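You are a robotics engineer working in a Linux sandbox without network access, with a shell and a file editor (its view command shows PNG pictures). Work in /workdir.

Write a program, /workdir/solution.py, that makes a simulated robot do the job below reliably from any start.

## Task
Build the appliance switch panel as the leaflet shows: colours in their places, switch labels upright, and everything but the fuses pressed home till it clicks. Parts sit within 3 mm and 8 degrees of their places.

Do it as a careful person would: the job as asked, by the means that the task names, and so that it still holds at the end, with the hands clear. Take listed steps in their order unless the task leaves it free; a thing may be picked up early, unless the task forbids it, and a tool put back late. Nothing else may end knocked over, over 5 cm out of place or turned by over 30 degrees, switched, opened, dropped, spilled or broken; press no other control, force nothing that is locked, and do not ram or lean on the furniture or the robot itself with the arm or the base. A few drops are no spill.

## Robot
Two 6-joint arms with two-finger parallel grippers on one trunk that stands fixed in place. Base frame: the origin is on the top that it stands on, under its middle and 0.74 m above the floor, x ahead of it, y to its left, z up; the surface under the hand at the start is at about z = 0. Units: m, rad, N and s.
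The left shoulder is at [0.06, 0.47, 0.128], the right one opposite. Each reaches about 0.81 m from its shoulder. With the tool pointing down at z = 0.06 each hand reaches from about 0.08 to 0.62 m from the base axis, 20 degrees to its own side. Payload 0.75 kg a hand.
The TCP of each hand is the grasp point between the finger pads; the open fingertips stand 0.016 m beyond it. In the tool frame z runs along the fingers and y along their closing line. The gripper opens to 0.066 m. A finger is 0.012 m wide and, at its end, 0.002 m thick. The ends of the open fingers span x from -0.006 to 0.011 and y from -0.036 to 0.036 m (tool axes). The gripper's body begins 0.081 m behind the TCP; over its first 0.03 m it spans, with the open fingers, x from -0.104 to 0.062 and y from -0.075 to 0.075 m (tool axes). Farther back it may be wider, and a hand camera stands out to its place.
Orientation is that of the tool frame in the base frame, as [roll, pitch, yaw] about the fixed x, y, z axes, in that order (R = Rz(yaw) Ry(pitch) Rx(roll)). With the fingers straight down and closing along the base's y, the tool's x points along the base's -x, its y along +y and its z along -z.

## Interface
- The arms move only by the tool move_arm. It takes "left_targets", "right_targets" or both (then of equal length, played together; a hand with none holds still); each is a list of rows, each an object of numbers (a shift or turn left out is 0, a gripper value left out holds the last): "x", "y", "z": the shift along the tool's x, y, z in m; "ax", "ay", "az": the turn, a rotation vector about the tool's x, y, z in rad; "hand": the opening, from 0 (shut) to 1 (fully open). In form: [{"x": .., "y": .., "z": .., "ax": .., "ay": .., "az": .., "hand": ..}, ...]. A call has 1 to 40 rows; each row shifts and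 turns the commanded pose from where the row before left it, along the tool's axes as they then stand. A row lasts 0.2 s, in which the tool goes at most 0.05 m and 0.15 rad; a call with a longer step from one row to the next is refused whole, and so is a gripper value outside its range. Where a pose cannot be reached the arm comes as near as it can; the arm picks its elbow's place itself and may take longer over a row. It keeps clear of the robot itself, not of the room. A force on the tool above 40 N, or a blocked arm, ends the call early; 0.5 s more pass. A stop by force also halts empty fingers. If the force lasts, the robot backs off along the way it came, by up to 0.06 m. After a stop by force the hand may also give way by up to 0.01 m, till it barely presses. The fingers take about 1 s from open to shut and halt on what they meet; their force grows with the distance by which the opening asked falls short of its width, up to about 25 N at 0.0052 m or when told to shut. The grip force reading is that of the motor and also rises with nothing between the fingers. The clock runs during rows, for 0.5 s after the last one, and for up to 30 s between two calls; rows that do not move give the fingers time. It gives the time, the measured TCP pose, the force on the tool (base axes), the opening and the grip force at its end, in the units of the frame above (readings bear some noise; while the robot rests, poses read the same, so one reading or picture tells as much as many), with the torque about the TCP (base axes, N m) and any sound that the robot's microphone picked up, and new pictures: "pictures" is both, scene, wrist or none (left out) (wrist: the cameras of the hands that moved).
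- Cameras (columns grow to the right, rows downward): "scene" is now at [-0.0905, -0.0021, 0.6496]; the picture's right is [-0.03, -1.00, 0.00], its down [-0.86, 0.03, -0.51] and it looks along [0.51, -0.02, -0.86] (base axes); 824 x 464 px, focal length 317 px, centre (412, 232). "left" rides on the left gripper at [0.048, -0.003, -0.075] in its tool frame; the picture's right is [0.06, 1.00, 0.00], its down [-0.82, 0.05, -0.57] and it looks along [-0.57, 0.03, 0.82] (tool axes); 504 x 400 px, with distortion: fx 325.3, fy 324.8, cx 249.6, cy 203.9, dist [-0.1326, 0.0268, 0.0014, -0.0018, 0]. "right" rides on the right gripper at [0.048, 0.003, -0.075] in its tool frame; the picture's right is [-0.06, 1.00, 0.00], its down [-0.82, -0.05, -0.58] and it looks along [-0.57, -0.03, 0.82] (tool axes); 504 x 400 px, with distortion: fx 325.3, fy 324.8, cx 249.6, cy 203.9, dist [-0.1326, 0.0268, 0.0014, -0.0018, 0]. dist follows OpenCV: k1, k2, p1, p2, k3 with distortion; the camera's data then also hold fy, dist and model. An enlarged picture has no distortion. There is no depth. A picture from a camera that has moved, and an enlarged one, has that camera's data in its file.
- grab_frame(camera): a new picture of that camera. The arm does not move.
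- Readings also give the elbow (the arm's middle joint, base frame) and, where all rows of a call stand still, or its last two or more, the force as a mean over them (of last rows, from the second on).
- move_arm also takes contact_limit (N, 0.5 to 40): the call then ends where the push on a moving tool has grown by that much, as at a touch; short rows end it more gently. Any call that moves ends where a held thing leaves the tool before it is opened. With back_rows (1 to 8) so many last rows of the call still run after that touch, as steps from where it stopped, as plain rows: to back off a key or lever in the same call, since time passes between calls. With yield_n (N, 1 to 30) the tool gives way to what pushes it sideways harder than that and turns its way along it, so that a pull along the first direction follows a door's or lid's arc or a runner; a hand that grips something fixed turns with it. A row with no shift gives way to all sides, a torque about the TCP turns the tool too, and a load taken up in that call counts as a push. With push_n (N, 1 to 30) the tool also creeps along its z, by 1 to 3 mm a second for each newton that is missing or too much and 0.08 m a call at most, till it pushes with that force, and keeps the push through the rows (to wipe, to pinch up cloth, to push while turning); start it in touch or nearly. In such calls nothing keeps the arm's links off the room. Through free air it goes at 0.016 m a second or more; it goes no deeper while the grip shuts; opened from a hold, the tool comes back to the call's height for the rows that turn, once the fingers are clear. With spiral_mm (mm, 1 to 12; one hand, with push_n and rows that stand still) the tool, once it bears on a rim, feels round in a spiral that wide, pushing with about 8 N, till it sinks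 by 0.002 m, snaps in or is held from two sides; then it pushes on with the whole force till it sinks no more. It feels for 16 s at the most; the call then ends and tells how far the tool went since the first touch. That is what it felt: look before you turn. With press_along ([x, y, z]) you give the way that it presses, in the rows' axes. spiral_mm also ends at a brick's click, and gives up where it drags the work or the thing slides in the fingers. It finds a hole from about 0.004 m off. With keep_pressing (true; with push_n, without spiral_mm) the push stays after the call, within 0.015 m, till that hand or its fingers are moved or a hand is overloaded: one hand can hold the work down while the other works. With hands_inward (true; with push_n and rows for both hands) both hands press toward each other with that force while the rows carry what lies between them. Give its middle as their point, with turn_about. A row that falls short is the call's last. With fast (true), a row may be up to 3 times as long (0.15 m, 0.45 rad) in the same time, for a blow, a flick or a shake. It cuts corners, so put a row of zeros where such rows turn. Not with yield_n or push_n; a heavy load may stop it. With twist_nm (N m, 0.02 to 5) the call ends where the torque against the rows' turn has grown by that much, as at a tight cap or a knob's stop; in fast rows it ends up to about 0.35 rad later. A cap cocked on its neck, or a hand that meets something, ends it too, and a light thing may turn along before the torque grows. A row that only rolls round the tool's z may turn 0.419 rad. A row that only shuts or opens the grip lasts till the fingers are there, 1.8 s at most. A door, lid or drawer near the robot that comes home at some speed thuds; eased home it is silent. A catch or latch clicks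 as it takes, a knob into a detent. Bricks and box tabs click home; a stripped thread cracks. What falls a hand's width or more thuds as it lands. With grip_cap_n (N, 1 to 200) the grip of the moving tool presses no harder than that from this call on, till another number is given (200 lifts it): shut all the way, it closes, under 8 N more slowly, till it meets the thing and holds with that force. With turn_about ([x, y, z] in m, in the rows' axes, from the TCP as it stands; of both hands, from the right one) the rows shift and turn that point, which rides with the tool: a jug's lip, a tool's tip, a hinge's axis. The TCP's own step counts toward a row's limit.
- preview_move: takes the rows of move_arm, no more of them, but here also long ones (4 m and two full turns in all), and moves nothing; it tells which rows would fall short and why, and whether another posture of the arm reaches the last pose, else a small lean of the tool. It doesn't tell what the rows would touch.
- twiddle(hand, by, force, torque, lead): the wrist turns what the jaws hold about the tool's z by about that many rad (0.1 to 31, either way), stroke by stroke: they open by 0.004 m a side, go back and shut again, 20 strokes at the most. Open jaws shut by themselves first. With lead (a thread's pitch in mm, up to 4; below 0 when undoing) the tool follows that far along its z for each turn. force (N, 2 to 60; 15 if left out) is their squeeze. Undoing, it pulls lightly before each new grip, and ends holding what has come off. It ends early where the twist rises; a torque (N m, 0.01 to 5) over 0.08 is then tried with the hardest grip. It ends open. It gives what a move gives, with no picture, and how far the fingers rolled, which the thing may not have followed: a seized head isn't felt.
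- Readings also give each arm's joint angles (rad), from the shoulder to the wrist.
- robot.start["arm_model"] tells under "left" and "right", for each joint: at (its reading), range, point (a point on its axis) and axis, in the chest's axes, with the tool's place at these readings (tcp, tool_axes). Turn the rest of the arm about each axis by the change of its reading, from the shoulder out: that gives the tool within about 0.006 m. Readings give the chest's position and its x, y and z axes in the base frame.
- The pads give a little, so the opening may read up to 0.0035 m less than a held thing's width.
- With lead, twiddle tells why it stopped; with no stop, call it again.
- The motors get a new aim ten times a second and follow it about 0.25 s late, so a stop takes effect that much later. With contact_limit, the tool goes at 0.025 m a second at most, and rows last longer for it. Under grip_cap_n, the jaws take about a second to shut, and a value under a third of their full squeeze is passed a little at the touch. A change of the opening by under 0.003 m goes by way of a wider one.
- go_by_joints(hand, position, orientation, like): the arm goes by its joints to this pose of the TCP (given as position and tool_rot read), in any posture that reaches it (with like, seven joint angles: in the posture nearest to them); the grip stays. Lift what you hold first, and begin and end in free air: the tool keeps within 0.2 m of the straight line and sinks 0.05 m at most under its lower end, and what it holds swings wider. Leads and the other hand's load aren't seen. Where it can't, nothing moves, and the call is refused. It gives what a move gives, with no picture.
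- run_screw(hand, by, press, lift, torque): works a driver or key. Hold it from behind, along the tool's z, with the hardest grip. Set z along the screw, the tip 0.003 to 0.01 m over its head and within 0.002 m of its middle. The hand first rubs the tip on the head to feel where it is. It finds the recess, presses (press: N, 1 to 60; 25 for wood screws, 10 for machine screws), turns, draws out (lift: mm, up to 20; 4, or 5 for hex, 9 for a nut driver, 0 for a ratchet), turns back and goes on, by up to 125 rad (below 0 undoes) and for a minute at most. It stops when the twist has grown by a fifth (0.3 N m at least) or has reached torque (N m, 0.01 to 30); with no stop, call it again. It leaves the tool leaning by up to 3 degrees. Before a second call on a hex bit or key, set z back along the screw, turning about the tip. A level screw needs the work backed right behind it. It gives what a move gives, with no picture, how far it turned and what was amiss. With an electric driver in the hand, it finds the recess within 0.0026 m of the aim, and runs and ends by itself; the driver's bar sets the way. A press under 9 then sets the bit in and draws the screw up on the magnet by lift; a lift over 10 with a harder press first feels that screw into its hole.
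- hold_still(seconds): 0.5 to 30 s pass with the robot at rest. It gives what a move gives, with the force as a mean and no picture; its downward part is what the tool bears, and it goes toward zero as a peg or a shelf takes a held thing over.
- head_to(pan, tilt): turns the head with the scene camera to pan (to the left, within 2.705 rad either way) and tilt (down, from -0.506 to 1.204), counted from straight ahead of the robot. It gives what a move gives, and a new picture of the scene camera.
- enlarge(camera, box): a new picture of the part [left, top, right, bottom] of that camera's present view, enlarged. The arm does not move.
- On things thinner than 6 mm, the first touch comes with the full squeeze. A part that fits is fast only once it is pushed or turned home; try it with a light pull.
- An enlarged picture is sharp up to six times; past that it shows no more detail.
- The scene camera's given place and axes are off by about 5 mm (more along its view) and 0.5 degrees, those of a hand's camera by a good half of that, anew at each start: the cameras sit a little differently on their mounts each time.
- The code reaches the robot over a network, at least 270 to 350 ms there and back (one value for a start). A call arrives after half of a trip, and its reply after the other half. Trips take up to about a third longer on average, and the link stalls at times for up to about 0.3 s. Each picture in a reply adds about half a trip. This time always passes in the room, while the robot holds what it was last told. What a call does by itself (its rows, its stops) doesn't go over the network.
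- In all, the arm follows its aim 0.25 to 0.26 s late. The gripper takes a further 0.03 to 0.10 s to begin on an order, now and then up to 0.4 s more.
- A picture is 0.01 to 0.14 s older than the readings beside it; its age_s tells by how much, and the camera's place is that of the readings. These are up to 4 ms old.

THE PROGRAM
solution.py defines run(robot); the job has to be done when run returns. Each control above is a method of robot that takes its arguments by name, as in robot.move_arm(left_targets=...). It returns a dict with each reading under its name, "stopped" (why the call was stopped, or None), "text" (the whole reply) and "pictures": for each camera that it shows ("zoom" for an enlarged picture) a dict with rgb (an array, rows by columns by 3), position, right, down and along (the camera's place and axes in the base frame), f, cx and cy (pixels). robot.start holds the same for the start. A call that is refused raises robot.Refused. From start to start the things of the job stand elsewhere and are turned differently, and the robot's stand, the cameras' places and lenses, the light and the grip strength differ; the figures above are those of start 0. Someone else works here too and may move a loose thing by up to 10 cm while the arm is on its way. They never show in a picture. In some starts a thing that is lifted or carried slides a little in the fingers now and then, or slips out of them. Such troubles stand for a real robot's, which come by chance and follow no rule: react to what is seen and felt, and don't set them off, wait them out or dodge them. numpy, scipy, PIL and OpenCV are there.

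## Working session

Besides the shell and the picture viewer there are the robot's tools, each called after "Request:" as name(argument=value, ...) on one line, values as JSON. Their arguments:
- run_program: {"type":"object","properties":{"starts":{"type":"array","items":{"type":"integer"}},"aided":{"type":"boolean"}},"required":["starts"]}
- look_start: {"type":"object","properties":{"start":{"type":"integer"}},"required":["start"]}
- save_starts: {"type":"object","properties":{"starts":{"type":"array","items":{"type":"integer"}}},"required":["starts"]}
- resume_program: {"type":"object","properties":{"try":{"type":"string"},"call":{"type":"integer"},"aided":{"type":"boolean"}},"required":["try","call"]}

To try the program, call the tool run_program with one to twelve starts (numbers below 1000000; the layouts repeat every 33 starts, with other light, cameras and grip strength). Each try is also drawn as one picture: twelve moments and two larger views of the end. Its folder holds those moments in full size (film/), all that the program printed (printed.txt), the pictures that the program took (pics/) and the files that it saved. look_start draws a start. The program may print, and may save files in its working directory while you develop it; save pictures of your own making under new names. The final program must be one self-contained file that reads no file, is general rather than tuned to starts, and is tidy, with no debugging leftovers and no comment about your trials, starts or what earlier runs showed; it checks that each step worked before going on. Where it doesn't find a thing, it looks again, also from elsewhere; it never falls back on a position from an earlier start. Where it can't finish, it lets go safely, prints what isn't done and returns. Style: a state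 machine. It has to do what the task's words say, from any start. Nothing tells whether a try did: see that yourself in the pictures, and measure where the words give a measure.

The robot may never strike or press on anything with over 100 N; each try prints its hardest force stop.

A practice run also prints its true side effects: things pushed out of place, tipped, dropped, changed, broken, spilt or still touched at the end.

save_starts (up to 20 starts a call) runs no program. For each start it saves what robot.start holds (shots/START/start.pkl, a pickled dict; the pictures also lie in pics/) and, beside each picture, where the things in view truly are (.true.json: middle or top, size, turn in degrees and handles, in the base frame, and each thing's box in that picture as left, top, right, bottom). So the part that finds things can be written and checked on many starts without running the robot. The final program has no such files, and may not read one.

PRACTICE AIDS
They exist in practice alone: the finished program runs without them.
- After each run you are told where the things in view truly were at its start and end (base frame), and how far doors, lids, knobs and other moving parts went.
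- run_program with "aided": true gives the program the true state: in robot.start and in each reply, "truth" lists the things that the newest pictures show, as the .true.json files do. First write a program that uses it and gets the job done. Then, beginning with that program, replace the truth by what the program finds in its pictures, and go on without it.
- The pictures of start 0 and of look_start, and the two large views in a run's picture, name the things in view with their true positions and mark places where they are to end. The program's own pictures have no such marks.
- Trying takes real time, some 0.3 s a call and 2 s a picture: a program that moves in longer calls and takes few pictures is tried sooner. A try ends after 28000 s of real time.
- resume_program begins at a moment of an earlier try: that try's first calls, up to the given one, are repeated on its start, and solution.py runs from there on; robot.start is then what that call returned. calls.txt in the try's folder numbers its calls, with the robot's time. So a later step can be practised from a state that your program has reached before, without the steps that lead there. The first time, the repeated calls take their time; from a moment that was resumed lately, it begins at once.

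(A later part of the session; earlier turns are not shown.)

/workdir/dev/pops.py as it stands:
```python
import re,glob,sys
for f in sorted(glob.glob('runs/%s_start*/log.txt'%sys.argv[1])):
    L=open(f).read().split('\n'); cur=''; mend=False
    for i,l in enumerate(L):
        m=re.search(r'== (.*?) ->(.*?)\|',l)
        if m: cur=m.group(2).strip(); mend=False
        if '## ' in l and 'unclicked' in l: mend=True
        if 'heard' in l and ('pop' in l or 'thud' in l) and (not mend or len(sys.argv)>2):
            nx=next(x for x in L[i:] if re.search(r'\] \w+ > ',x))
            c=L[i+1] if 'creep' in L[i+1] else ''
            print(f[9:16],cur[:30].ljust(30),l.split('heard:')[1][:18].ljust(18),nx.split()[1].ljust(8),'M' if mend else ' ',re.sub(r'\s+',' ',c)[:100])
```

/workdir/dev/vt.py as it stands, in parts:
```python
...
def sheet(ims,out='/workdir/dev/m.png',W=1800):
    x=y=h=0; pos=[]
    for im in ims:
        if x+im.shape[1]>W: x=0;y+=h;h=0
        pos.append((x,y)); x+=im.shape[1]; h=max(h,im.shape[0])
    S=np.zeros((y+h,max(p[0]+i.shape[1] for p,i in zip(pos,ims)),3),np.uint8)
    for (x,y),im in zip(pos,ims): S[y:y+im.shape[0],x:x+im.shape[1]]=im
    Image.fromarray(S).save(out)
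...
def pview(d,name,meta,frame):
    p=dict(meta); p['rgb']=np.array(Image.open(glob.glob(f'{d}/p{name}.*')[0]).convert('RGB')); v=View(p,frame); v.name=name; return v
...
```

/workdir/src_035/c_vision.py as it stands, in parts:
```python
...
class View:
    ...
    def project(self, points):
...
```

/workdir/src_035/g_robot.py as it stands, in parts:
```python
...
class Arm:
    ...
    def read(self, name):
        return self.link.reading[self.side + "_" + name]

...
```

Request:
run_program(starts=[71,73,81,84,100,101,107,108,111,113,116,118])

```text
start 71: the program ran to its end; ended at 1143 s after 377 calls; force stops 0; side effects: none; picture: runs/035_start71/film.png
truly, at the start (base frame, m): brown fuse middle [0.185, -0.275, 0.019], turned 118.0 degrees; black fuse middle [0.147, -0.257, 0.019], turned -62.0 degrees; brown fuse middle [0.159, -0.366, 0.019], turned 130.0 degrees; red fuse middle [0.538, -0.171, 0.019], turned 78.0 degrees; fuse yoke middle [0.365, 0.135, 0.018], turned -90.0 degrees; fuse cover middle [0.192, -0.567, 0.007], turned 94.0 degrees; switch yoke middle [0.285, 0.135, 0.018], turned -90.0 degrees; switch cover middle [0.334, -0.28, 0.007], turned -34.0 degrees; orange oven switch middle [0.189, 0.265, 0.02], turned 16.0 degrees; orange fuse barrel middle [0.193, 0.054, 0.021], turned 27.0 degrees; fuse cap middle [0.074, -0.248, 0.01], turned -132.0 degrees; blue fridge switch middle [0.469, 0.028, 0.02], turned -57.0 degrees; blue fuse barrel middle [0.516, 0.109, 0.021], turned 68.0 degrees; fuse cap middle [0.29, -0.413, 0.01], turned 61.0 degrees; green washer switch middle [0.654, 0.266, 0.02], turned -51.0 degrees; green fuse barrel middle [0.123, 0.181, 0.021], turned 85.0 degrees
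truly, at the end (base frame, m): brown fuse middle [0.185, -0.275, 0.019], turned 118.0 degrees; black fuse middle [0.147, -0.257, 0.019], turned -62.0 degrees; brown fuse middle [0.159, -0.366, 0.019], turned 130.0 degrees; red fuse middle [0.538, -0.171, 0.019], turned 78.0 degrees; fuse yoke middle [0.377, -0.1, 0.056], turned -90.0 degrees; fuse cover middle [0.192, -0.567, 0.007], turned 94.0 degrees; switch yoke middle [0.303, -0.1, 0.056], turned -90.0 degrees; switch cover middle [0.334, -0.28, 0.007], turned -34.0 degrees; orange oven switch middle [0.27, 0.081, 0.018], turned 82.0 degrees; orange fuse barrel middle [0.193, 0.054, 0.021], turned 27.0 degrees; fuse cap middle [0.074, -0.248, 0.01], turned -132.0 degrees; blue fridge switch middle [0.303, -0.085, 0.058], turned -90.0 degrees; blue fuse barrel middle [0.516, 0.109, 0.021], turned 68.0 degrees; fuse cap middle [0.29, -0.413, 0.01], turned 61.0 degrees; green washer switch middle [0.303, -0.115, 0.058], turned -90.0 degrees; green fuse barrel middle [0.123, 0.181, 0.021], turned 85.0 degrees
Not done: the orange switch for place 1.
Not done: the orange barrel for place 1.
Not done: the blue barrel for place 2.
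Not done: the green barrel for place 3.
Not done: the yellow barrel for place 4.
Not done: the white switch cover.
Not done: the white fuse cover.
Not done: the brown fuse for place 1.
Not done: the black fuse for place 2.
Not done: the brown fuse for place 3.
Not done: the red fuse for place 4.
Not done: the black cap for place 1.
Not done: the black cap for place 4.
Not done: the black cap for place 2.
Not done: the black cap for place 3.

start 73: the program ran to its end; ended at 1974 s after 900 calls; force stops 0; side effects: none; picture: runs/035_start73/film.png
truly, at the start (base frame, m): brown fuse middle [0.318, -0.496, 0.019], turned -178.0 degrees; black fuse middle [0.557, -0.297, 0.019], turned 167.0 degrees; brown fuse middle [0.259, -0.385, 0.019], turned -31.0 degrees; red fuse middle [0.392, -0.179, 0.019], turned -90.0 degrees; fuse yoke middle [0.365, 0.235, 0.018], turned -90.0 degrees; fuse cover middle [0.141, -0.047, 0.007], turned -87.0 degrees; switch yoke middle [0.285, 0.235, 0.018], turned -90.0 degrees; switch cover middle [0.09, -0.307, 0.007], turned 58.0 degrees; orange oven switch middle [0.577, 0.234, 0.02], turned -114.0 degrees; orange fuse barrel middle [0.286, 0.448, 0.021], turned 35.0 degrees; fuse cap middle [0.318, -0.123, 0.01], turned 14.0 degrees; blue fridge switch middle [0.49, 0.308, 0.02], turned 60.0 degrees; blue fuse barrel middle [0.113, 0.341, 0.021], turned -159.0 degrees; fuse cap middle [0.257, -0.464, 0.01], turned -3.0 degrees; green washer switch middle [0.227, 0.094, 0.02], turned 69.0 degrees; green fuse barrel middle [0.453, 0.407, 0.021], turned 40.0 degrees
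truly, at the end (base frame, m): brown fuse middle [0.377, -0.015, 0.072], turned 2.0 degrees; fuse cover middle [0.377, 0.0, 0.059], turned -90.0 degrees; switch cover middle [0.303, 0.0, 0.059], turned 90.0 degrees; orange oven switch middle [0.303, 0.045, 0.058], turned -90.0 degrees; orange fuse barrel middle [0.377, 0.045, 0.059], turned -15.0 degrees; fuse cap middle [0.377, 0.015, 0.084], turned -16.0 degrees; blue fridge switch middle [0.303, 0.015, 0.058], turned -90.0 degrees; blue fuse barrel middle [0.377, 0.015, 0.059], turned 43.0 degrees; fuse cap middle [0.377, -0.015, 0.084], turned -36.0 degrees; green washer switch middle [0.303, -0.015, 0.058], turned -90.0 degrees; green fuse barrel middle [0.377, -0.015, 0.059], turned -5.0 degrees; fuse cap middle [0.377, -0.045, 0.084], turned -32.0 degrees; yellow hood switch middle [0.303, -0.045, 0.058], turned -90.0 degrees; yellow fuse barrel middle [0.377, -0.045, 0.059], turned 87.0 degrees; fuse cap middle [0.377, 0.045, 0.084], turned -118.0 degrees
The panel is built.

start 81: the program ran to its end; ended at 2074 s after 917 calls; force stops 0; side effects: none; picture: runs/035_start81/film.png
truly, at the start (base frame, m): brown fuse middle [0.488, -0.233, 0.019], turned -167.0 degrees; black fuse middle [0.243, -0.253, 0.019], turned -38.0 degrees; brown fuse middle [0.34, -0.171, 0.019], turned -122.0 degrees; red fuse middle [0.454, -0.019, 0.019], turned 129.0 degrees; fuse yoke middle [0.315, 0.185, 0.018], turned -90.0 degrees; fuse cover middle [0.588, -0.366, 0.007], turned 116.0 degrees; switch yoke middle [0.235, 0.185, 0.018], turned -90.0 degrees; switch cover middle [0.102, -0.163, 0.007], turned 79.0 degrees; orange oven switch middle [0.491, 0.156, 0.02], turned 112.0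 degrees; orange fuse barrel middle [0.295, 0.333, 0.021], turned -69.0 degrees; fuse cap middle [0.277, -0.347, 0.01], turned -66.0 degrees; blue fridge switch middle [0.293, -0.272, 0.02], turned 8.0 degrees; blue fuse barrel middle [0.272, 0.447, 0.021], turned -49.0 degrees; fuse cap middle [0.193, -0.309, 0.01], turned 61.0 degrees; green washer switch middle [0.227, 0.36, 0.02], turned -124.0 degrees; green fuse barrel middle [0.462, 0.34, 0.021], turned -79.0 degrees
truly, at the end (base frame, m): brown fuse middle [0.327, -0.005, 0.072], turned -149.0 degrees; brown fuse middle [0.327, -0.065, 0.072], turned -122.0 degrees; red fuse middle [0.327, -0.095, 0.072], turned 129.0 degrees; fuse yoke middle [0.327, -0.05, 0.056], turned -90.0 degrees; fuse cover middle [0.327, -0.05, 0.059], turned -90.0 degrees; switch yoke middle [0.253, -0.05, 0.056], turned -90.0 degrees; switch cover middle [0.253, -0.05, 0.059], turned 90.0 degrees; orange oven switch middle [0.253, -0.005, 0.058], turned -90.0 degrees; orange fuse barrel middle [0.327, -0.005, 0.059], turned -102.0 degrees; fuse cap middle [0.327, -0.095, 0.084], turned -41.0 degrees; blue fridge switch middle [0.253, -0.035, 0.058], turned -90.0 degrees; blue fuse barrel middle [0.327, -0.035, 0.059], turned -34.0 degrees; fuse cap middle [0.327, -0.035, 0.084], turned 91.0 degrees; green washer switch middle [0.253, -0.065, 0.058], turned -90.0 degrees; green fuse barrel middle [0.327, -0.065, 0.059], turned 134.0 degrees; fuse cap middle [0.327, -0.005, 0.084], turned -18.0 degrees
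The panel is built.

start 84: the program ran to its end; ended at 2245 s after 1017 calls; force stops 0; side effects: none; picture: runs/035_start84/film.png
truly, at the start (base frame, m): brown fuse middle [0.448, -0.454, 0.019], turned 29.0 degrees; black fuse middle [0.387, -0.135, 0.019], turned -156.0 degrees; brown fuse middle [0.242, -0.03, 0.019], turned 135.0 degrees; red fuse middle [0.521, -0.036, 0.019], turned 83.0 degrees; fuse yoke middle [0.365, 0.235, 0.018], turned -90.0 degrees; fuse cover middle [0.214, -0.391, 0.007], turned 21.0 degrees; switch yoke middle [0.285, 0.235, 0.018], turned -90.0 degrees; switch cover middle [0.104, -0.209, 0.007], turned 55.0 degrees; orange oven switch middle [0.568, 0.406, 0.02], turned -10.0 degrees; orange fuse barrel middle [0.473, 0.308, 0.021], turned -93.0 degrees; fuse cap middle [0.512, -0.107, 0.01], turned -169.0 degrees; blue fridge switch middle [0.231, 0.437, 0.02], turned -170.0 degrees; blue fuse barrel middle [0.317, 0.452, 0.021], turned -60.0 degrees; fuse cap middle [0.39, -0.271, 0.01], turned 127.0 degrees; green washer switch middle [0.482, 0.245, 0.02], turned -115.0 degrees; green fuse barrel middle [0.524, 0.319, 0.021], turned 175.0 degrees
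truly, at the end (base frame, m): brown fuse middle [0.377, -0.015, 0.072], turned 77.0 degrees; fuse cover middle [0.377, 0.0, 0.059], turned -90.0 degrees; switch cover middle [0.303, 0.0, 0.059], turned 90.0 degrees; orange oven switch middle [0.303, 0.045, 0.058], turned -90.0 degrees; orange fuse barrel middle [0.377, 0.045, 0.059], turned -166.0 degrees; fuse cap middle [0.377, 0.015, 0.084], turned -134.0 degrees; blue fridge switch middle [0.303, 0.015, 0.058], turned -90.0 degrees; blue fuse barrel middle [0.377, 0.015, 0.059], turned -134.0 degrees; fuse cap middle [0.377, 0.045, 0.084], turned 161.0 degrees; green washer switch middle [0.303, -0.015, 0.058], turned -90.0 degrees; green fuse barrel middle [0.377, -0.015, 0.059], turned 136.0 degrees; fuse cap middle [0.377, -0.015, 0.084], turned 12.0 degrees; yellow hood switch middle [0.303, -0.045, 0.058], turned -90.0 degrees; yellow fuse barrel middle [0.377, -0.045, 0.059], turned 166.0 degrees; fuse cap middle [0.377, -0.045, 0.084], turned -137.0 degrees
The panel is built.

start 100: the program ran to its end; ended at 1948 s after 883 calls; force stops 0; side effects: none; picture: runs/035_start100/film.png
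truly, at the start (base frame, m): brown fuse middle [0.208, -0.062, 0.019], turned 57.0 degrees; black fuse middle [0.205, -0.469, 0.019], turned 22.0 degrees; brown fuse middle [0.554, -0.348, 0.019], turned -23.0 degrees; red fuse middle [0.39, -0.441, 0.019], turned -14.0 degrees; fuse yoke middle [0.365, 0.135, 0.018], turned -90.0 degrees; fuse cover middle [0.378, -0.333, 0.007], turned -84.0 degrees; switch yoke middle [0.285, 0.135, 0.018], turned -90.0 degrees; switch cover middle [0.233, -0.307, 0.007], turned -105.0 degrees; orange oven switch middle [0.181, 0.114, 0.02], turned 85.0 degrees; orange fuse barrel middle [0.528, -0.011, 0.021], turned 106.0 degrees; fuse cap middle [0.294, -0.496, 0.01], turned 21.0 degrees; blue fridge switch middle [0.542, -0.139, 0.02], turned -150.0 degrees; blue fuse barrel middle [0.45, 0.272, 0.021], turned -32.0 degrees; fuse cap middle [0.534, -0.196, 0.01], turned 176.0 degrees; green washer switch middle [0.461, -0.136, 0.02], turned 28.0 degrees; green fuse barrel middle [0.108, 0.331, 0.021], turned -56.0 degrees
truly, at the end (base frame, m): brown fuse middle [0.377, -0.115, 0.072], turned 32.0 degrees; fuse cover middle [0.377, -0.1, 0.059], turned 90.0 degrees; switch cover middle [0.303, -0.1, 0.059], turned -90.0 degrees; orange oven switch middle [0.303, -0.055, 0.058], turned -90.0 degrees; orange fuse barrel middle [0.377, -0.055, 0.059], turned 102.0 degrees; fuse cap middle [0.377, -0.115, 0.084], turned 94.0 degrees; blue fridge switch middle [0.303, -0.085, 0.058], turned -90.0 degrees; blue fuse barrel middle [0.377, -0.085, 0.059], turned -62.0 degrees; fuse cap middle [0.377, -0.055, 0.084], turned -173.0 degrees; green washer switch middle [0.303, -0.115, 0.058], turned -90.0 degrees; green fuse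 barrel middle [0.377, -0.115, 0.059], turned -44.0 degrees; fuse cap middle [0.377, -0.085, 0.084], turned 26.0 degrees; yellow hood switch middle [0.303, -0.145, 0.058], turned -90.0 degrees; yellow fuse barrel middle [0.377, -0.145, 0.059], turned 0.0 degrees; fuse cap middle [0.377, -0.145, 0.084], turned -176.0 degrees
The panel is built.

start 101: the program ran to its end; ended at 1962 s after 878 calls; force stops 0; side effects: none; picture: runs/035_start101/film.png
truly, at the start (base frame, m): brown fuse middle [0.557, -0.115, 0.019], turned -73.0 degrees; black fuse middle [0.309, -0.467, 0.019], turned 170.0 degrees; brown fuse middle [0.512, 0.056, 0.019], turned -157.0 degrees; red fuse middle [0.33, -0.136, 0.019], turned -95.0 degrees; fuse yoke middle [0.364, 0.296, 0.018], turned -90.0 degrees; fuse cover middle [0.382, -0.233, 0.007], turned -87.0 degrees; switch yoke middle [0.285, 0.285, 0.018], turned -90.0 degrees; switch cover middle [0.189, -0.165, 0.007], turned 52.0 degrees; orange oven switch middle [0.5, -0.004, 0.02], turned -31.0 degrees; orange fuse barrel middle [0.485, 0.098, 0.021], turned -1.0 degrees; fuse cap middle [0.321, -0.265, 0.01], turned 122.0 degrees; blue fridge switch middle [0.493, 0.16, 0.02], turned -96.0 degrees; blue fuse barrel middle [0.275, 0.475, 0.021], turned 151.0 degrees; fuse cap middle [0.3, -0.1, 0.01], turned 83.0 degrees; green washer switch middle [0.333, 0.531, 0.02], turned -64.0 degrees; green fuse barrel middle [0.164, 0.258, 0.021], turned 125.0 degrees
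truly, at the end (base frame, m): fuse cover middle [0.377, 0.05, 0.059], turned 90.0 degrees; switch cover middle [0.303, 0.05, 0.059], turned 90.0 degrees; orange oven switch middle [0.303, 0.095, 0.058], turned -90.0 degrees; orange fuse barrel middle [0.377, 0.095, 0.059], turned -3.0 degrees; fuse cap middle [0.377, 0.035, 0.084], turned 167.0 degrees; blue fridge switch middle [0.303, 0.065, 0.058], turned -90.0 degrees; blue fuse barrel middle [0.377, 0.065, 0.059], turned 105.0 degrees; fuse cap middle [0.377, 0.095, 0.084], turned 68.0 degrees; green washer switch middle [0.303, 0.035, 0.058], turned -90.0 degrees; green fuse barrel middle [0.377, 0.035, 0.059], turned 124.0 degrees; fuse cap middle [0.377, 0.065, 0.084], turned 162.0 degrees; yellow hood switch middle [0.303, 0.005, 0.058], turned -90.0 degrees; yellow fuse barrel middle [0.377, 0.005, 0.059], turned 76.0 degrees; fuse cap middle [0.377, 0.005, 0.084], turned -15.0 degrees
The panel is built.

start 107: the program ran to its end; ended at 1916 s after 764 calls; force stops 0; side effects: none; picture: runs/035_start107/film.png
truly, at the start (base frame, m): brown fuse middle [0.336, -0.218, 0.019], turned 147.0 degrees; black fuse middle [0.286, 0.026, 0.019], turned 40.0 degrees; brown fuse middle [0.546, -0.186, 0.019], turned -21.0 degrees; red fuse middle [0.438, -0.147, 0.019], turned -69.0 degrees; fuse yoke middle [0.365, 0.135, 0.018], turned -90.0 degrees; fuse cover middle [0.439, -0.563, 0.007], turned 8.0 degrees; switch yoke middle [0.285, 0.135, 0.018], turned -90.0 degrees; switch cover middle [0.328, -0.347, 0.007], turned 74.0 degrees; orange oven switch middle [0.432, 0.071, 0.02], turned -162.0 degrees; orange fuse barrel middle [0.278, 0.308, 0.021], turned -55.0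 degrees; fuse cap middle [0.269, -0.554, 0.01], turned 83.0 degrees; blue fridge switch middle [0.461, 0.22, 0.02], turned 147.0 degrees; blue fuse barrel middle [0.214, 0.121, 0.021], turned -140.0 degrees; fuse cap middle [0.086, -0.216, 0.01], turned -42.0 degrees; green washer switch middle [0.452, 0.131, 0.02], turned 159.0 degrees; green fuse barrel middle [0.451, 0.399, 0.021], turned 113.0 degrees
truly, at the end (base frame, m): brown fuse middle [0.336, -0.218, 0.019], turned 147.0 degrees; fuse cover middle [0.377, -0.1, 0.059], turned 90.0 degrees; switch cover middle [0.303, -0.1, 0.059], turned 90.0 degrees; orange oven switch middle [0.303, -0.055, 0.058], turned -90.0 degrees; orange fuse barrel middle [0.377, -0.055, 0.059], turned -86.0 degrees; fuse cap middle [0.269, -0.554, 0.01], turned 83.0 degrees; blue fridge switch middle [0.303, -0.085, 0.058], turned -90.0 degrees; blue fuse barrel middle [0.377, -0.085, 0.059], turned 166.0 degrees; fuse cap middle [0.086, -0.216, 0.01], turned -42.0 degrees; green washer switch middle [0.303, -0.115, 0.058], turned -90.0 degrees; green fuse barrel middle [0.377, -0.115, 0.059], turned 74.0 degrees; fuse cap middle [0.466, -0.186, 0.01], turned 45.0 degrees; yellow hood switch middle [0.303, -0.145, 0.058], turned -90.0 degrees; yellow fuse barrel middle [0.377, -0.145, 0.059], turned 104.0 degrees; fuse cap middle [0.316, -0.56, 0.01], turned 151.0 degrees
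Not done: the brown fuse for place 3.
Not done: the black cap for place 1.
Not done: the black cap for place 4.
Not done: the black cap for place 2.
Not done: the black cap for place 3.

start 108: the program ran to its end; ended at 1865 s after 836 calls; force stops 0; side effects: none; picture: runs/035_start108/film.png
truly, at the start (base frame, m): brown fuse middle [0.437, -0.515, 0.019], turned 163.0 degrees; black fuse middle [0.273, -0.22, 0.019], turned 119.0 degrees; brown fuse middle [0.538, -0.363, 0.019], turned 106.0 degrees; red fuse middle [0.213, -0.13, 0.019], turned -37.0 degrees; fuse yoke middle [0.365, 0.185, 0.018], turned -94.0 degrees; fuse cover middle [0.376, -0.304, 0.007], turned -95.0 degrees; switch yoke middle [0.285, 0.185, 0.018], turned -90.0 degrees; switch cover middle [0.289, -0.337, 0.007], turned 85.0 degrees; orange oven switch middle [0.468, 0.122, 0.02], turned -119.0 degrees; orange fuse barrel middle [0.398, 0.3, 0.021], turned -100.0 degrees; blue fridge switch middle [0.485, -0.01, 0.02], turned -68.0 degrees; blue fuse barrel middle [0.221, 0.228, 0.021], turned -18.0 degrees; fuse cap middle [0.464, -0.417, 0.01], turned -2.0 degrees; green washer switch middle [0.298, 0.353, 0.02], turned -125.0 degrees; green fuse barrel middle [0.509, 0.18, 0.021], turned -90.0 degrees; fuse cap middle [0.099, -0.329, 0.01], turned 22.0 degrees
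truly, at the end (base frame, m): brown fuse middle [0.377, -0.065, 0.072], turned -142.0 degrees; black fuse middle [0.377, -0.035, 0.072], turned 116.0 degrees; brown fuse middle [0.377, -0.004, 0.072], turned 138.0 degrees; fuse yoke middle [0.377, -0.05, 0.056], turned -90.0 degrees; fuse cover middle [0.377, -0.05, 0.059], turned -90.0 degrees; switch yoke middle [0.303, -0.05, 0.056], turned -90.0 degrees; switch cover middle [0.303, -0.05, 0.059], turned 90.0 degrees; orange oven switch middle [0.303, -0.005, 0.058], turned -90.0 degrees; fuse cap middle [0.377, -0.005, 0.084], turned -129.0 degrees; blue fridge switch middle [0.303, -0.035, 0.058], turned -90.0 degrees; fuse cap middle [0.377, -0.095, 0.084], turned 43.0 degrees; green washer switch middle [0.303, -0.065, 0.058], turned -90.0 degrees; green fuse barrel middle [0.377, -0.065, 0.059], turned -130.0 degrees; fuse cap middle [0.377, -0.065, 0.084], turned -138.0 degrees; yellow hood switch middle [0.303, -0.095, 0.058], turned -90.0 degrees; yellow fuse barrel middle [0.377, -0.095, 0.059], turned -179.0 degrees
The panel is built.

start 111: the program ran to its end; ended at 1964 s after 881 calls; force stops 0; side effects: none; picture: runs/035_start111/film.png
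truly, at the start (base frame, m): brown fuse middle [0.525, -0.165, 0.019], turned -58.0 degrees; black fuse middle [0.491, 0.008, 0.019], turned 4.0 degrees; brown fuse middle [0.311, -0.282, 0.019], turned 118.0 degrees; red fuse middle [0.216, -0.035, 0.019], turned -46.0 degrees; fuse yoke middle [0.365, 0.235, 0.018], turned -90.0 degrees; fuse cover middle [0.633, -0.314, 0.007], turned 80.0 degrees; switch yoke middle [0.285, 0.235, 0.018], turned -90.0 degrees; switch cover middle [0.137, -0.282, 0.007], turned -67.0 degrees; orange oven switch middle [0.488, 0.084, 0.02], turned -91.0 degrees; orange fuse barrel middle [0.453, 0.312, 0.021], turned 43.0 degrees; fuse cap middle [0.324, -0.122, 0.01], turned 92.0 degrees; blue fridge switch middle [0.292, 0.378, 0.02], turned 97.0 degrees; blue fuse barrel middle [0.452, 0.448, 0.021], turned 81.0 degrees; fuse cap middle [0.365, -0.187, 0.01], turned -174.0 degrees; green washer switch middle [0.39, 0.428, 0.02], turned 29.0 degrees; green fuse barrel middle [0.071, 0.229, 0.021], turned 179.0 degrees
truly, at the end (base frame, m): fuse cover middle [0.377, 0.0, 0.059], turned 90.0 degrees; switch cover middle [0.303, 0.0, 0.059], turned -90.0 degrees; orange oven switch middle [0.303, 0.045, 0.058], turned -90.0 degrees; orange fuse barrel middle [0.377, 0.045, 0.059], turned 0.0 degrees; fuse cap middle [0.377, 0.045, 0.084], turned 78.0 degrees; blue fridge switch middle [0.303, 0.015, 0.058], turned -90.0 degrees; blue fuse barrel middle [0.377, 0.015, 0.059], turned 22.0 degrees; fuse cap middle [0.377, -0.045, 0.084], turned -152.0 degrees; green washer switch middle [0.303, -0.015, 0.058], turned -90.0 degrees; green fuse barrel middle [0.377, -0.015, 0.059], turned -147.0 degrees; fuse cap middle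 [0.377, -0.015, 0.086], turned -123.0 degrees; yellow hood switch middle [0.303, -0.045, 0.058], turned -90.0 degrees; yellow fuse barrel middle [0.377, -0.045, 0.059], turned 148.0 degrees; fuse cap middle [0.377, 0.015, 0.084], turned -40.0 degrees
The panel is built.

start 113: the program ran to its end; ended at 1976 s after 856 calls; force stops 0; side effects: none; picture: runs/035_start113/film.png
truly, at the start (base frame, m): brown fuse middle [0.569, -0.305, 0.019], turned 116.0 degrees; black fuse middle [0.355, 0.117, 0.019], turned 105.0 degrees; brown fuse middle [0.441, -0.355, 0.019], turned 170.0 degrees; red fuse middle [0.159, -0.033, 0.019], turned -30.0 degrees; fuse yoke middle [0.365, 0.235, 0.018], turned -90.0 degrees; fuse cover middle [0.312, -0.221, 0.007], turned 20.0 degrees; switch yoke middle [0.285, 0.235, 0.018], turned -90.0 degrees; switch cover middle [0.301, -0.368, 0.007], turned 94.0 degrees; orange oven switch middle [0.602, 0.428, 0.02], turned 160.0 degrees; orange fuse barrel middle [0.454, 0.228, 0.021], turned -151.0 degrees; fuse cap middle [0.102, -0.343, 0.01], turned 96.0 degrees; blue fridge switch middle [0.221, 0.113, 0.02], turned 27.0 degrees; blue fuse barrel middle [0.358, 0.381, 0.021], turned -57.0 degrees; fuse cap middle [0.168, -0.165, 0.01], turned 1.0 degrees; green washer switch middle [0.45, 0.373, 0.02], turned 119.0 degrees; green fuse barrel middle [0.183, 0.194, 0.021], turned 38.0 degrees
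truly, at the end (base frame, m): fuse cover middle [0.377, 0.0, 0.059], turned 90.0 degrees; switch cover middle [0.303, 0.0, 0.059], turned 90.0 degrees; orange oven switch middle [0.303, 0.045, 0.058], turned -90.0 degrees; orange fuse barrel middle [0.377, 0.045, 0.059], turned 177.0 degrees; fuse cap middle [0.377, 0.045, 0.086], turned -77.0 degrees; blue fridge switch middle [0.303, 0.015, 0.058], turned -90.0 degrees; blue fuse barrel middle [0.377, 0.015, 0.059], turned -103.0 degrees; fuse cap middle [0.377, 0.015, 0.084], turned -13.0 degrees; green washer switch middle [0.303, -0.015, 0.058], turned -90.0 degrees; green fuse barrel middle [0.377, -0.015, 0.059], turned 45.0 degrees; fuse cap middle [0.377, -0.045, 0.086], turned -47.0 degrees; yellow hood switch middle [0.303, -0.045, 0.058], turned -90.0 degrees; yellow fuse barrel middle [0.377, -0.045, 0.059], turned 166.0 degrees; fuse cap middle [0.377, -0.015, 0.084], turned 41.0 degrees
The panel is built.

start 116: the program ran to its end; ended at 1978 s after 854 calls; force stops 0; side effects: none; picture: runs/035_start116/film.png
truly, at the start (base frame, m): brown fuse middle [0.475, -0.343, 0.019], turned 169.0 degrees; black fuse middle [0.199, -0.175, 0.019], turned 125.0 degrees; brown fuse middle [0.597, -0.326, 0.019], turned -133.0 degrees; red fuse middle [0.265, -0.274, 0.019], turned 51.0 degrees; fuse yoke middle [0.365, 0.235, 0.018], turned -90.0 degrees; fuse cover middle [0.532, -0.054, 0.007], turned -70.0 degrees; switch yoke middle [0.285, 0.235, 0.018], turned -90.0 degrees; switch cover middle [0.191, -0.056, 0.007], turned -76.0 degrees; orange oven switch middle [0.518, 0.153, 0.02], turned 72.0 degrees; orange fuse barrel middle [0.429, 0.39, 0.021], turned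 42.0 degrees; fuse cap middle [0.132, -0.29, 0.01], turned 5.0 degrees; blue fridge switch middle [0.465, 0.331, 0.02], turned -6.0 degrees; blue fuse barrel middle [0.554, 0.093, 0.021], turned -72.0 degrees; fuse cap middle [0.302, -0.471, 0.01], turned 85.0 degrees; green washer switch middle [0.308, 0.356, 0.02], turned 134.0 degrees; green fuse barrel middle [0.148, 0.322, 0.021], turned 170.0 degrees
truly, at the end (base frame, m): brown fuse middle [0.377, -0.015, 0.072], turned -167.0 degrees; fuse cover middle [0.377, 0.0, 0.059], turned -90.0 degrees; switch cover middle [0.303, 0.0, 0.059], turned -90.0 degrees; orange oven switch middle [0.303, 0.045, 0.058], turned -90.0 degrees; orange fuse barrel middle [0.377, 0.045, 0.059], turned -12.0 degrees; fuse cap middle [0.377, 0.015, 0.084], turned -101.0 degrees; blue fridge switch middle [0.303, 0.015, 0.058], turned -90.0 degrees; blue fuse barrel middle [0.377, 0.015, 0.059], turned -75.0 degrees; fuse cap middle [0.377, -0.045, 0.086], turned 124.0 degrees; green washer switch middle [0.303, -0.015, 0.058], turned -90.0 degrees; green fuse barrel middle [0.377, -0.015, 0.059], turned 47.0 degrees; fuse cap middle [0.377, -0.015, 0.084], turned -104.0 degrees; yellow hood switch middle [0.303, -0.045, 0.058], turned -90.0 degrees; yellow fuse barrel middle [0.377, -0.045, 0.059], turned 45.0 degrees; fuse cap middle [0.377, 0.045, 0.084], turned 41.0 degrees
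The panel is built.

start 118: the program ran to its end; ended at 3202 s after 1553 calls; force stops 0; side effects: none; picture: runs/035_start118/film.png
truly, at the start (base frame, m): brown fuse middle [0.381, -0.267, 0.019], turned 16.0 degrees; black fuse middle [0.306, -0.473, 0.019], turned 143.0 degrees; brown fuse middle [0.439, -0.176, 0.019], turned 25.0 degrees; red fuse middle [0.541, -0.162, 0.019], turned -105.0 degrees; fuse yoke middle [0.365, 0.135, 0.018], turned -90.0 degrees; fuse cover middle [0.547, -0.539, 0.007], turned -175.0 degrees; switch yoke middle [0.285, 0.135, 0.018], turned -90.0 degrees; switch cover middle [0.273, -0.305, 0.007], turned 143.0 degrees; orange oven switch middle [0.455, -0.047, 0.02], turned 51.0 degrees; orange fuse barrel middle [0.429, 0.287, 0.021], turned 90.0 degrees; fuse cap middle [0.575, -0.412, 0.01], turned -43.0 degrees; blue fridge switch middle [0.115, 0.129, 0.02], turned 112.0 degrees; blue fuse barrel middle [0.476, 0.362, 0.021], turned 74.0 degrees; fuse cap middle [0.188, -0.492, 0.01], turned -173.0 degrees; green washer switch middle [0.277, 0.303, 0.02], turned 161.0 degrees; green fuse barrel middle [0.556, -0.023, 0.021], turned -40.0 degrees
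truly, at the end (base frame, m): fuse cover middle [0.377, -0.1, 0.059], turned -90.0 degrees; switch cover middle [0.303, -0.1, 0.059], turned -90.0 degrees; orange oven switch middle [0.303, -0.055, 0.058], turned -90.0 degrees; fuse cap middle [0.377, -0.055, 0.084], turned 16.0 degrees; blue fridge switch middle [0.303, -0.085, 0.058], turned -90.0 degrees; fuse cap middle [0.377, -0.115, 0.084], turned -58.0 degrees; green washer switch middle [0.303, -0.115, 0.058], turned -90.0 degrees; fuse cap middle [0.377, -0.085, 0.084], turned -145.0 degrees; yellow hood switch middle [0.303, -0.145, 0.058], turned -90.0 degrees; yellow fuse barrel middle [0.377, -0.145, 0.059], turned -164.0 degrees; fuse cap middle [0.377, -0.145, 0.084], turned 58.0 degrees
Not done: 1 of the catches didn't click home.
```

```bash
cd /workdir; python3 dev/pops.py 035 | cut -c1-220 | head -50; echo; grep -nE "plan > |approach > (withdraw|plan)|EXC|put_aside|held|learn|search >|finish|thud" runs/035_start71/log.txt | cut -c1-200 | head -70
```

```text
start10 black cap for place 4           pop               press      
start10 black cap for place 2           snap, pop         press      
start11 black cap for place 2           pop               press      
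start11 black cap for place 4           snap, pop         press      
start11 black cap for place 4           pop               press      
start11 black cap for place 1           snap, pop, pop    press      
start11 black cap for place 2           pop               press      
start11 black cap for place 3           pop               press      
start73 black cap for place 1           snap, pop         press      
start73 black cap for place 3           pop               press      
start81 black cap for place 1           pop               press      
start84 black cap for place 2           snap, pop         press      
start84 black cap for place 3           snap, pop         press      

3:[36] plan > approach == grey switch yoke -> grey switch yoke | right tilt 25 yaw 89>89 open 61 cost 1.6 at [286. 133.  14.] elb 0.90 1.94 
16:[46]   learn 0.83 0.84 [-0.2 -0.1 -0.2  0.6  0.1 -0.9] 597
17:[47] grasp > bring opening 45.4 held [-1.8 -0.1 -2.3  0.6  0.4 -0.9] 
37:[79] plan > approach == grey fuse yoke -> grey fuse yoke | right tilt 35 yaw 89>89 open 61 cost 2.9 at [366. 132.  15.] elb 0.84 1.83 
48:[87]   learn 0.86 0.86 [ 1.  -0.1 -0.2  0.1  0.2 -0.1] 496
49:[88] grasp > bring opening 45.5 held [-0.3 -0.1 -1.3  0.1  0.2 -0.1] 
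68:[118] plan > approach == orange switch -> orange switch for place 1 | left tilt 20 yaw 15>-91 open 47 cost 0.7 at [193. 266.  -1.] elb 2.47 1.15 
74:[124]   learn 0.71 0.72 [-0.3 -0.  -0.   0.2 -0.1  0.4] 483
75:[125] grasp > bring opening 30.9 held [-0.2 -0.   0.6  0.2  0.   0.4] 
76:[126]    !! stopped in row 27 (left hand): the held thing left the tool; the commanded pose is now the measured one
77:[126]   held False  [0. 0. 0. 0. 0. 0.]
85:[138] search > plan 17 parts, missing [('switch', 'orange')], clutter [[683.0, -626.0], [274.0, 68.0]] 
86:[138] plan > approach == blue switch -> blue switch for place 2 | left tilt 25 yaw -58>-91 open 47 cost 1.0 at [470.  27.  -1.] elb 1.24 1.08 
92:[145]   learn 0.75 0.76 [ 1.6 -0.1 -0.3  0.3 -0.4  0.1] 500
93:[146] grasp > bring opening 30.8 held [-0.7 -0.1  0.3  0.3 -0.8  0.1] 
112:[174] plan > approach == green switch -> green switch for place 3 | left tilt 30 yaw -51>-91 open 47 cost 1.8 at [659. 262.  -2.] elb 1.02 1.01 
118:[180]   learn 0.79 0.77 [-0.  -0.  -0.5  0.  -0.7  0. ] 502
119:[181] grasp > bring opening 30.7 held [-0.5 -0.  -1.6  0.  -0.6  0. ] 
136:[208] plan > approach == yellow switch -> bench [ 0.1 -0.1] | left tilt 0 yaw 44>-180 open 37 cost 3.3 at [394. 257.  -0.] elb 1.85 0.97 
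142:[214]   learn 0.79 0.79 [-0.1 -0.1 -0.4  0.3 -0.3 -0.2] 553
143:[215] grasp > set_down opening 21.0 held [-0.2 -0.1  0.2  0.3 -0.5 -0.2] 
153:[233] search > plan 15 parts, missing [('switch', 'orange')], clutter [[678.0, -624.0], [273.0, 67.0]] 
154:[233] plan > approach == yellow switch -> yellow switch for place 4 | right tilt 5 yaw 90>89 open 47 cost 0.0 at [130. -78.  -0.] elb 1.90 1.80 
160:[239]   learn 0.73 0.73 [-0.   0.   0.  -0.2 -0.1  0.2] 530
161:[240] grasp > bring opening 31.0 held [ 1.3  0.   0.7 -0.2  0.1  0.2] 
182:[275] plan > search  
202:[325] search > plan 14 parts, missing [('switch', 'orange')], clutter [[682.0, -626.0], [273.0, 67.0]] (7s)
203:[325] plan > search  
223:[376] search > plan 14 parts, missing [('switch', 'orange')], clutter [[682.0, -626.0], [273.0, 67.0]] (6s)
224:[376] plan > finish  
225:[377] finish > None  
```

```bash
cd /workdir; grep -nE "plan > |approach > (withdraw|plan)|EXC|put_aside|search >|finish|thud|survey >" runs/035_start107/log.txt | cut -c1-200 | tail -32
```

```text
207:[298] survey > plan 14 parts, missing [], clutter [[678.0, -619.0]] 
208:[298] plan > approach == orange barrel -> orange barrel for place 1 | left tilt 25 yaw -30>-61 open 36 cost 1.1 at [282. 308.  -1.] elb 2.62 1.08 
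236:[338] survey > plan 13 parts, missing [], clutter [[675.0, -621.0]] 
237:[338] plan > approach == blue barrel -> blue barrel for place 2 | right tilt 15 yaw 75>59 open 36 cost 0.3 at [218. 120.  -1.] elb 0.90 1.55 
244:[354] survey > plan 13 parts, missing [], clutter [[675.0, -621.0]] 
245:[354] plan > approach == green barrel -> green barrel for place 3 | left tilt 35 yaw -30>-61 open 36 cost 2.6 at [460. 399.  -1.] elb 2.27 0.96 
268:[387] survey > plan 12 parts, missing [], clutter [[675.0, -621.0]] 
269:[387] plan > approach == yellow barrel -> bench [ 0.1 -0.1] | left tilt 4 yaw -75>-90 open 36 cost 3.2 at [129. 306.  -0.] elb 2.66 1.09 
280:[408] survey > plan 12 parts, missing [], clutter [[675.0, -621.0]] 
281:[408] plan > approach == blue barrel -> blue barrel for place 2 | right tilt 20 yaw 105>59 open 36 cost 0.5 at [218. 122.  -2.] elb 0.96 1.65 
308:[447] survey > plan 11 parts, missing [], clutter [[675.0, -621.0]] 
309:[447] plan > approach == yellow barrel -> yellow barrel for place 4 | right tilt 5 yaw 75>59 open 36 cost 0.0 at [129. -77.  -0.] elb 1.89 1.59 
333:[486] survey > plan 10 parts, missing [], clutter [[675.0, -621.0]] 
334:[486] plan > approach == white switch cover -> white switch cover | right tilt 5 yaw 74>89 open 66 cost 0.2 at [ 327. -350.   -2.] elb 2.32 1.65 
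363:[528] survey > plan 9 parts, missing [], clutter [[675.0, -621.0]] 
364:[528] plan > approach == white fuse cover -> white fuse cover | right tilt 0 yaw 8>89 open 66 cost 0.8 at [ 437. -568.   -4.] elb 1.89 1.34 
391:[571] survey > plan 8 parts, missing [], clutter [[675.0, -621.0]] 
392:[571] plan > approach == brown fuse -> brown fuse for place 1 | right tilt 5 yaw 30>59 open 25 cost 0.9 at [ 544. -189.    1.] elb 1.01 1.18 
417:[601] survey > plan 7 parts, missing [], clutter [[681.0, -623.0]] 
418:[601] plan > approach == black fuse -> black fuse for place 2 | right tilt 6 yaw 60>44 open 25 cost 0.8 at [288.  24.  -0.] elb 1.14 1.33 
442:[631] survey > plan 6 parts, missing [], clutter [[677.0, -620.0]] 
443:[631] plan > approach == brown fuse -> brown fuse for place 3 | right tilt -5 yaw -90>44 open 25 cost 1.3 at [ 335. -220.   -0.] elb 2.01 1.25 
445:[633] approach > plan  
446:[633] plan > approach == red fuse -> red fuse for place 4 | right tilt 5 yaw 15>44 open 25 cost 1.0 at [ 438. -152.   -0.] elb 1.43 1.57 
468:[660] survey > search 5 parts, missing [('fuse', 'brown')], clutter [[681.0, -622.0]] 
470:[662] search > plan 5 parts, missing [('fuse', 'brown')], clutter [[681.0, -622.0]] 
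471:[662] plan > search  
487:[712] search > plan 5 parts, missing [('fuse', 'brown')], clutter [[681.0, -622.0]] (7s)
488:[712] plan > search  
507:[763] search > plan 5 parts, missing [('fuse', 'brown')], clutter [[681.0, -622.0]] (7s)
508:[763] plan > finish  
509:[764] finish > None  
```

```bash
cd /workdir; sed -n '443,446p' runs/035_start107/log.txt | cut -c1-200; sed -n '68,86p' runs/035_start71/log.txt | cut -c1-200; python3 - <<'EOF'
exec(open('/workdir/dev/vt.py').read())
ims=[]
im=np.array(Image.open('runs/035_start107/p0633_right.jpg')); ims.append(im)
for f in ('p0124_left','p0126_left'):
    ims.append(np.array(Image.open(f'runs/035_start71/{f}.jpg')))
fs=sorted(glob.glob('runs/035_start71/p*_bench.jpg')); print([f[-15:] for f in fs])
E=pickle.load(open('runs/035_start71/events.pkl','rb')); e=E[3]; name,meta,frame=e['view']; v=pview('runs/035_start71',name,meta,frame)
u,w=v.project(np.array([.27,.081,.018]))[0].astype(int); ims.append(cv2.resize(v.rgb[w-100:w+100,u-120:u+120],None,fx=2,fy=2,interpolation=cv2.INTER_CUBIC))
sheet(ims,W=2020)
EOF
```

```text
[631] plan > approach == brown fuse -> brown fuse for place 3 | right tilt -5 yaw -90>44 open 25 cost 1.3 at [ 335. -220.   -0.] elb 2.01 1.25 
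[633]   fit fuse black 0.63 [ 0.6 -0.3  1.  -0.1 -0.1  0.1]
[633] approach > plan  
[633] plan > approach == red fuse -> red fuse for place 4 | right tilt 5 yaw 15>44 open 25 cost 1.0 at [ 438. -152.   -0.] elb 1.43 1.57 
[118] plan > approach == orange switch -> orange switch for place 1 | left tilt 20 yaw 15>-91 open 47 cost 0.7 at [193. 266.  -1.] elb 2.47 1.15 
[120]   fit switch orange 0.79 [ 0.7  0.9 -0.1 -0.1 -0.7  0.5]
[120]   fit switch orange 0.62 [ 0.2  0.8  0.5 -0.1 -0.4  0.2]
[121]   fit switch orange 0.79 [ 0.1  0.2  0.   0.1 -0.9 -0.1]
[121]   fit switch orange 0.54 [-0.2  0.3  0.7  0.4 -0.3 -0.1]
[121] approach > grasp  
[124]   learn 0.71 0.72 [-0.3 -0.  -0.   0.2 -0.1  0.4] 483
[125] grasp > bring opening 30.9 held [-0.2 -0.   0.6  0.2  0.   0.4] 
[126]    !! stopped in row 27 (left hand): the held thing left the tool; the commanded pose is now the measured one
[126]   held False  [0. 0. 0. 0. 0. 0.]
[126] bring > withdraw  
[128] withdraw > audit  
[128] audit > survey  
[136] survey > search 17 parts, missing [('switch', 'orange')], clutter [[683.0, -626.0], [274.0, 68.0]] 
[137]   fit switch blue 0.69 [-0.7  2.9 -0.4  0.  -0.  -1.1]
[138]   fit cap black 0.91 [ 0.8  0.5 -0.6  0.  -0.   0.2]
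[138]   fit fuse red 0.84 [ 1.   0.2  0.  -0.  -0.   0. ]
[138] search > plan 17 parts, missing [('switch', 'orange')], clutter [[683.0, -626.0], [274.0, 68.0]] 
[138] plan > approach == blue switch -> blue switch for place 2 | left tilt 25 yaw -58>-91 open 47 cost 1.0 at [470.  27.  -1.] elb 1.24 1.08 
['p0036_bench.jpg', 'p0079_bench.jpg', 'p0118_bench.jpg', 'p0136_bench.jpg', 'p0174_bench.jpg', 'p0208_bench.jpg', 'p0231_bench.jpg', 'p0275_bench.jpg']
```

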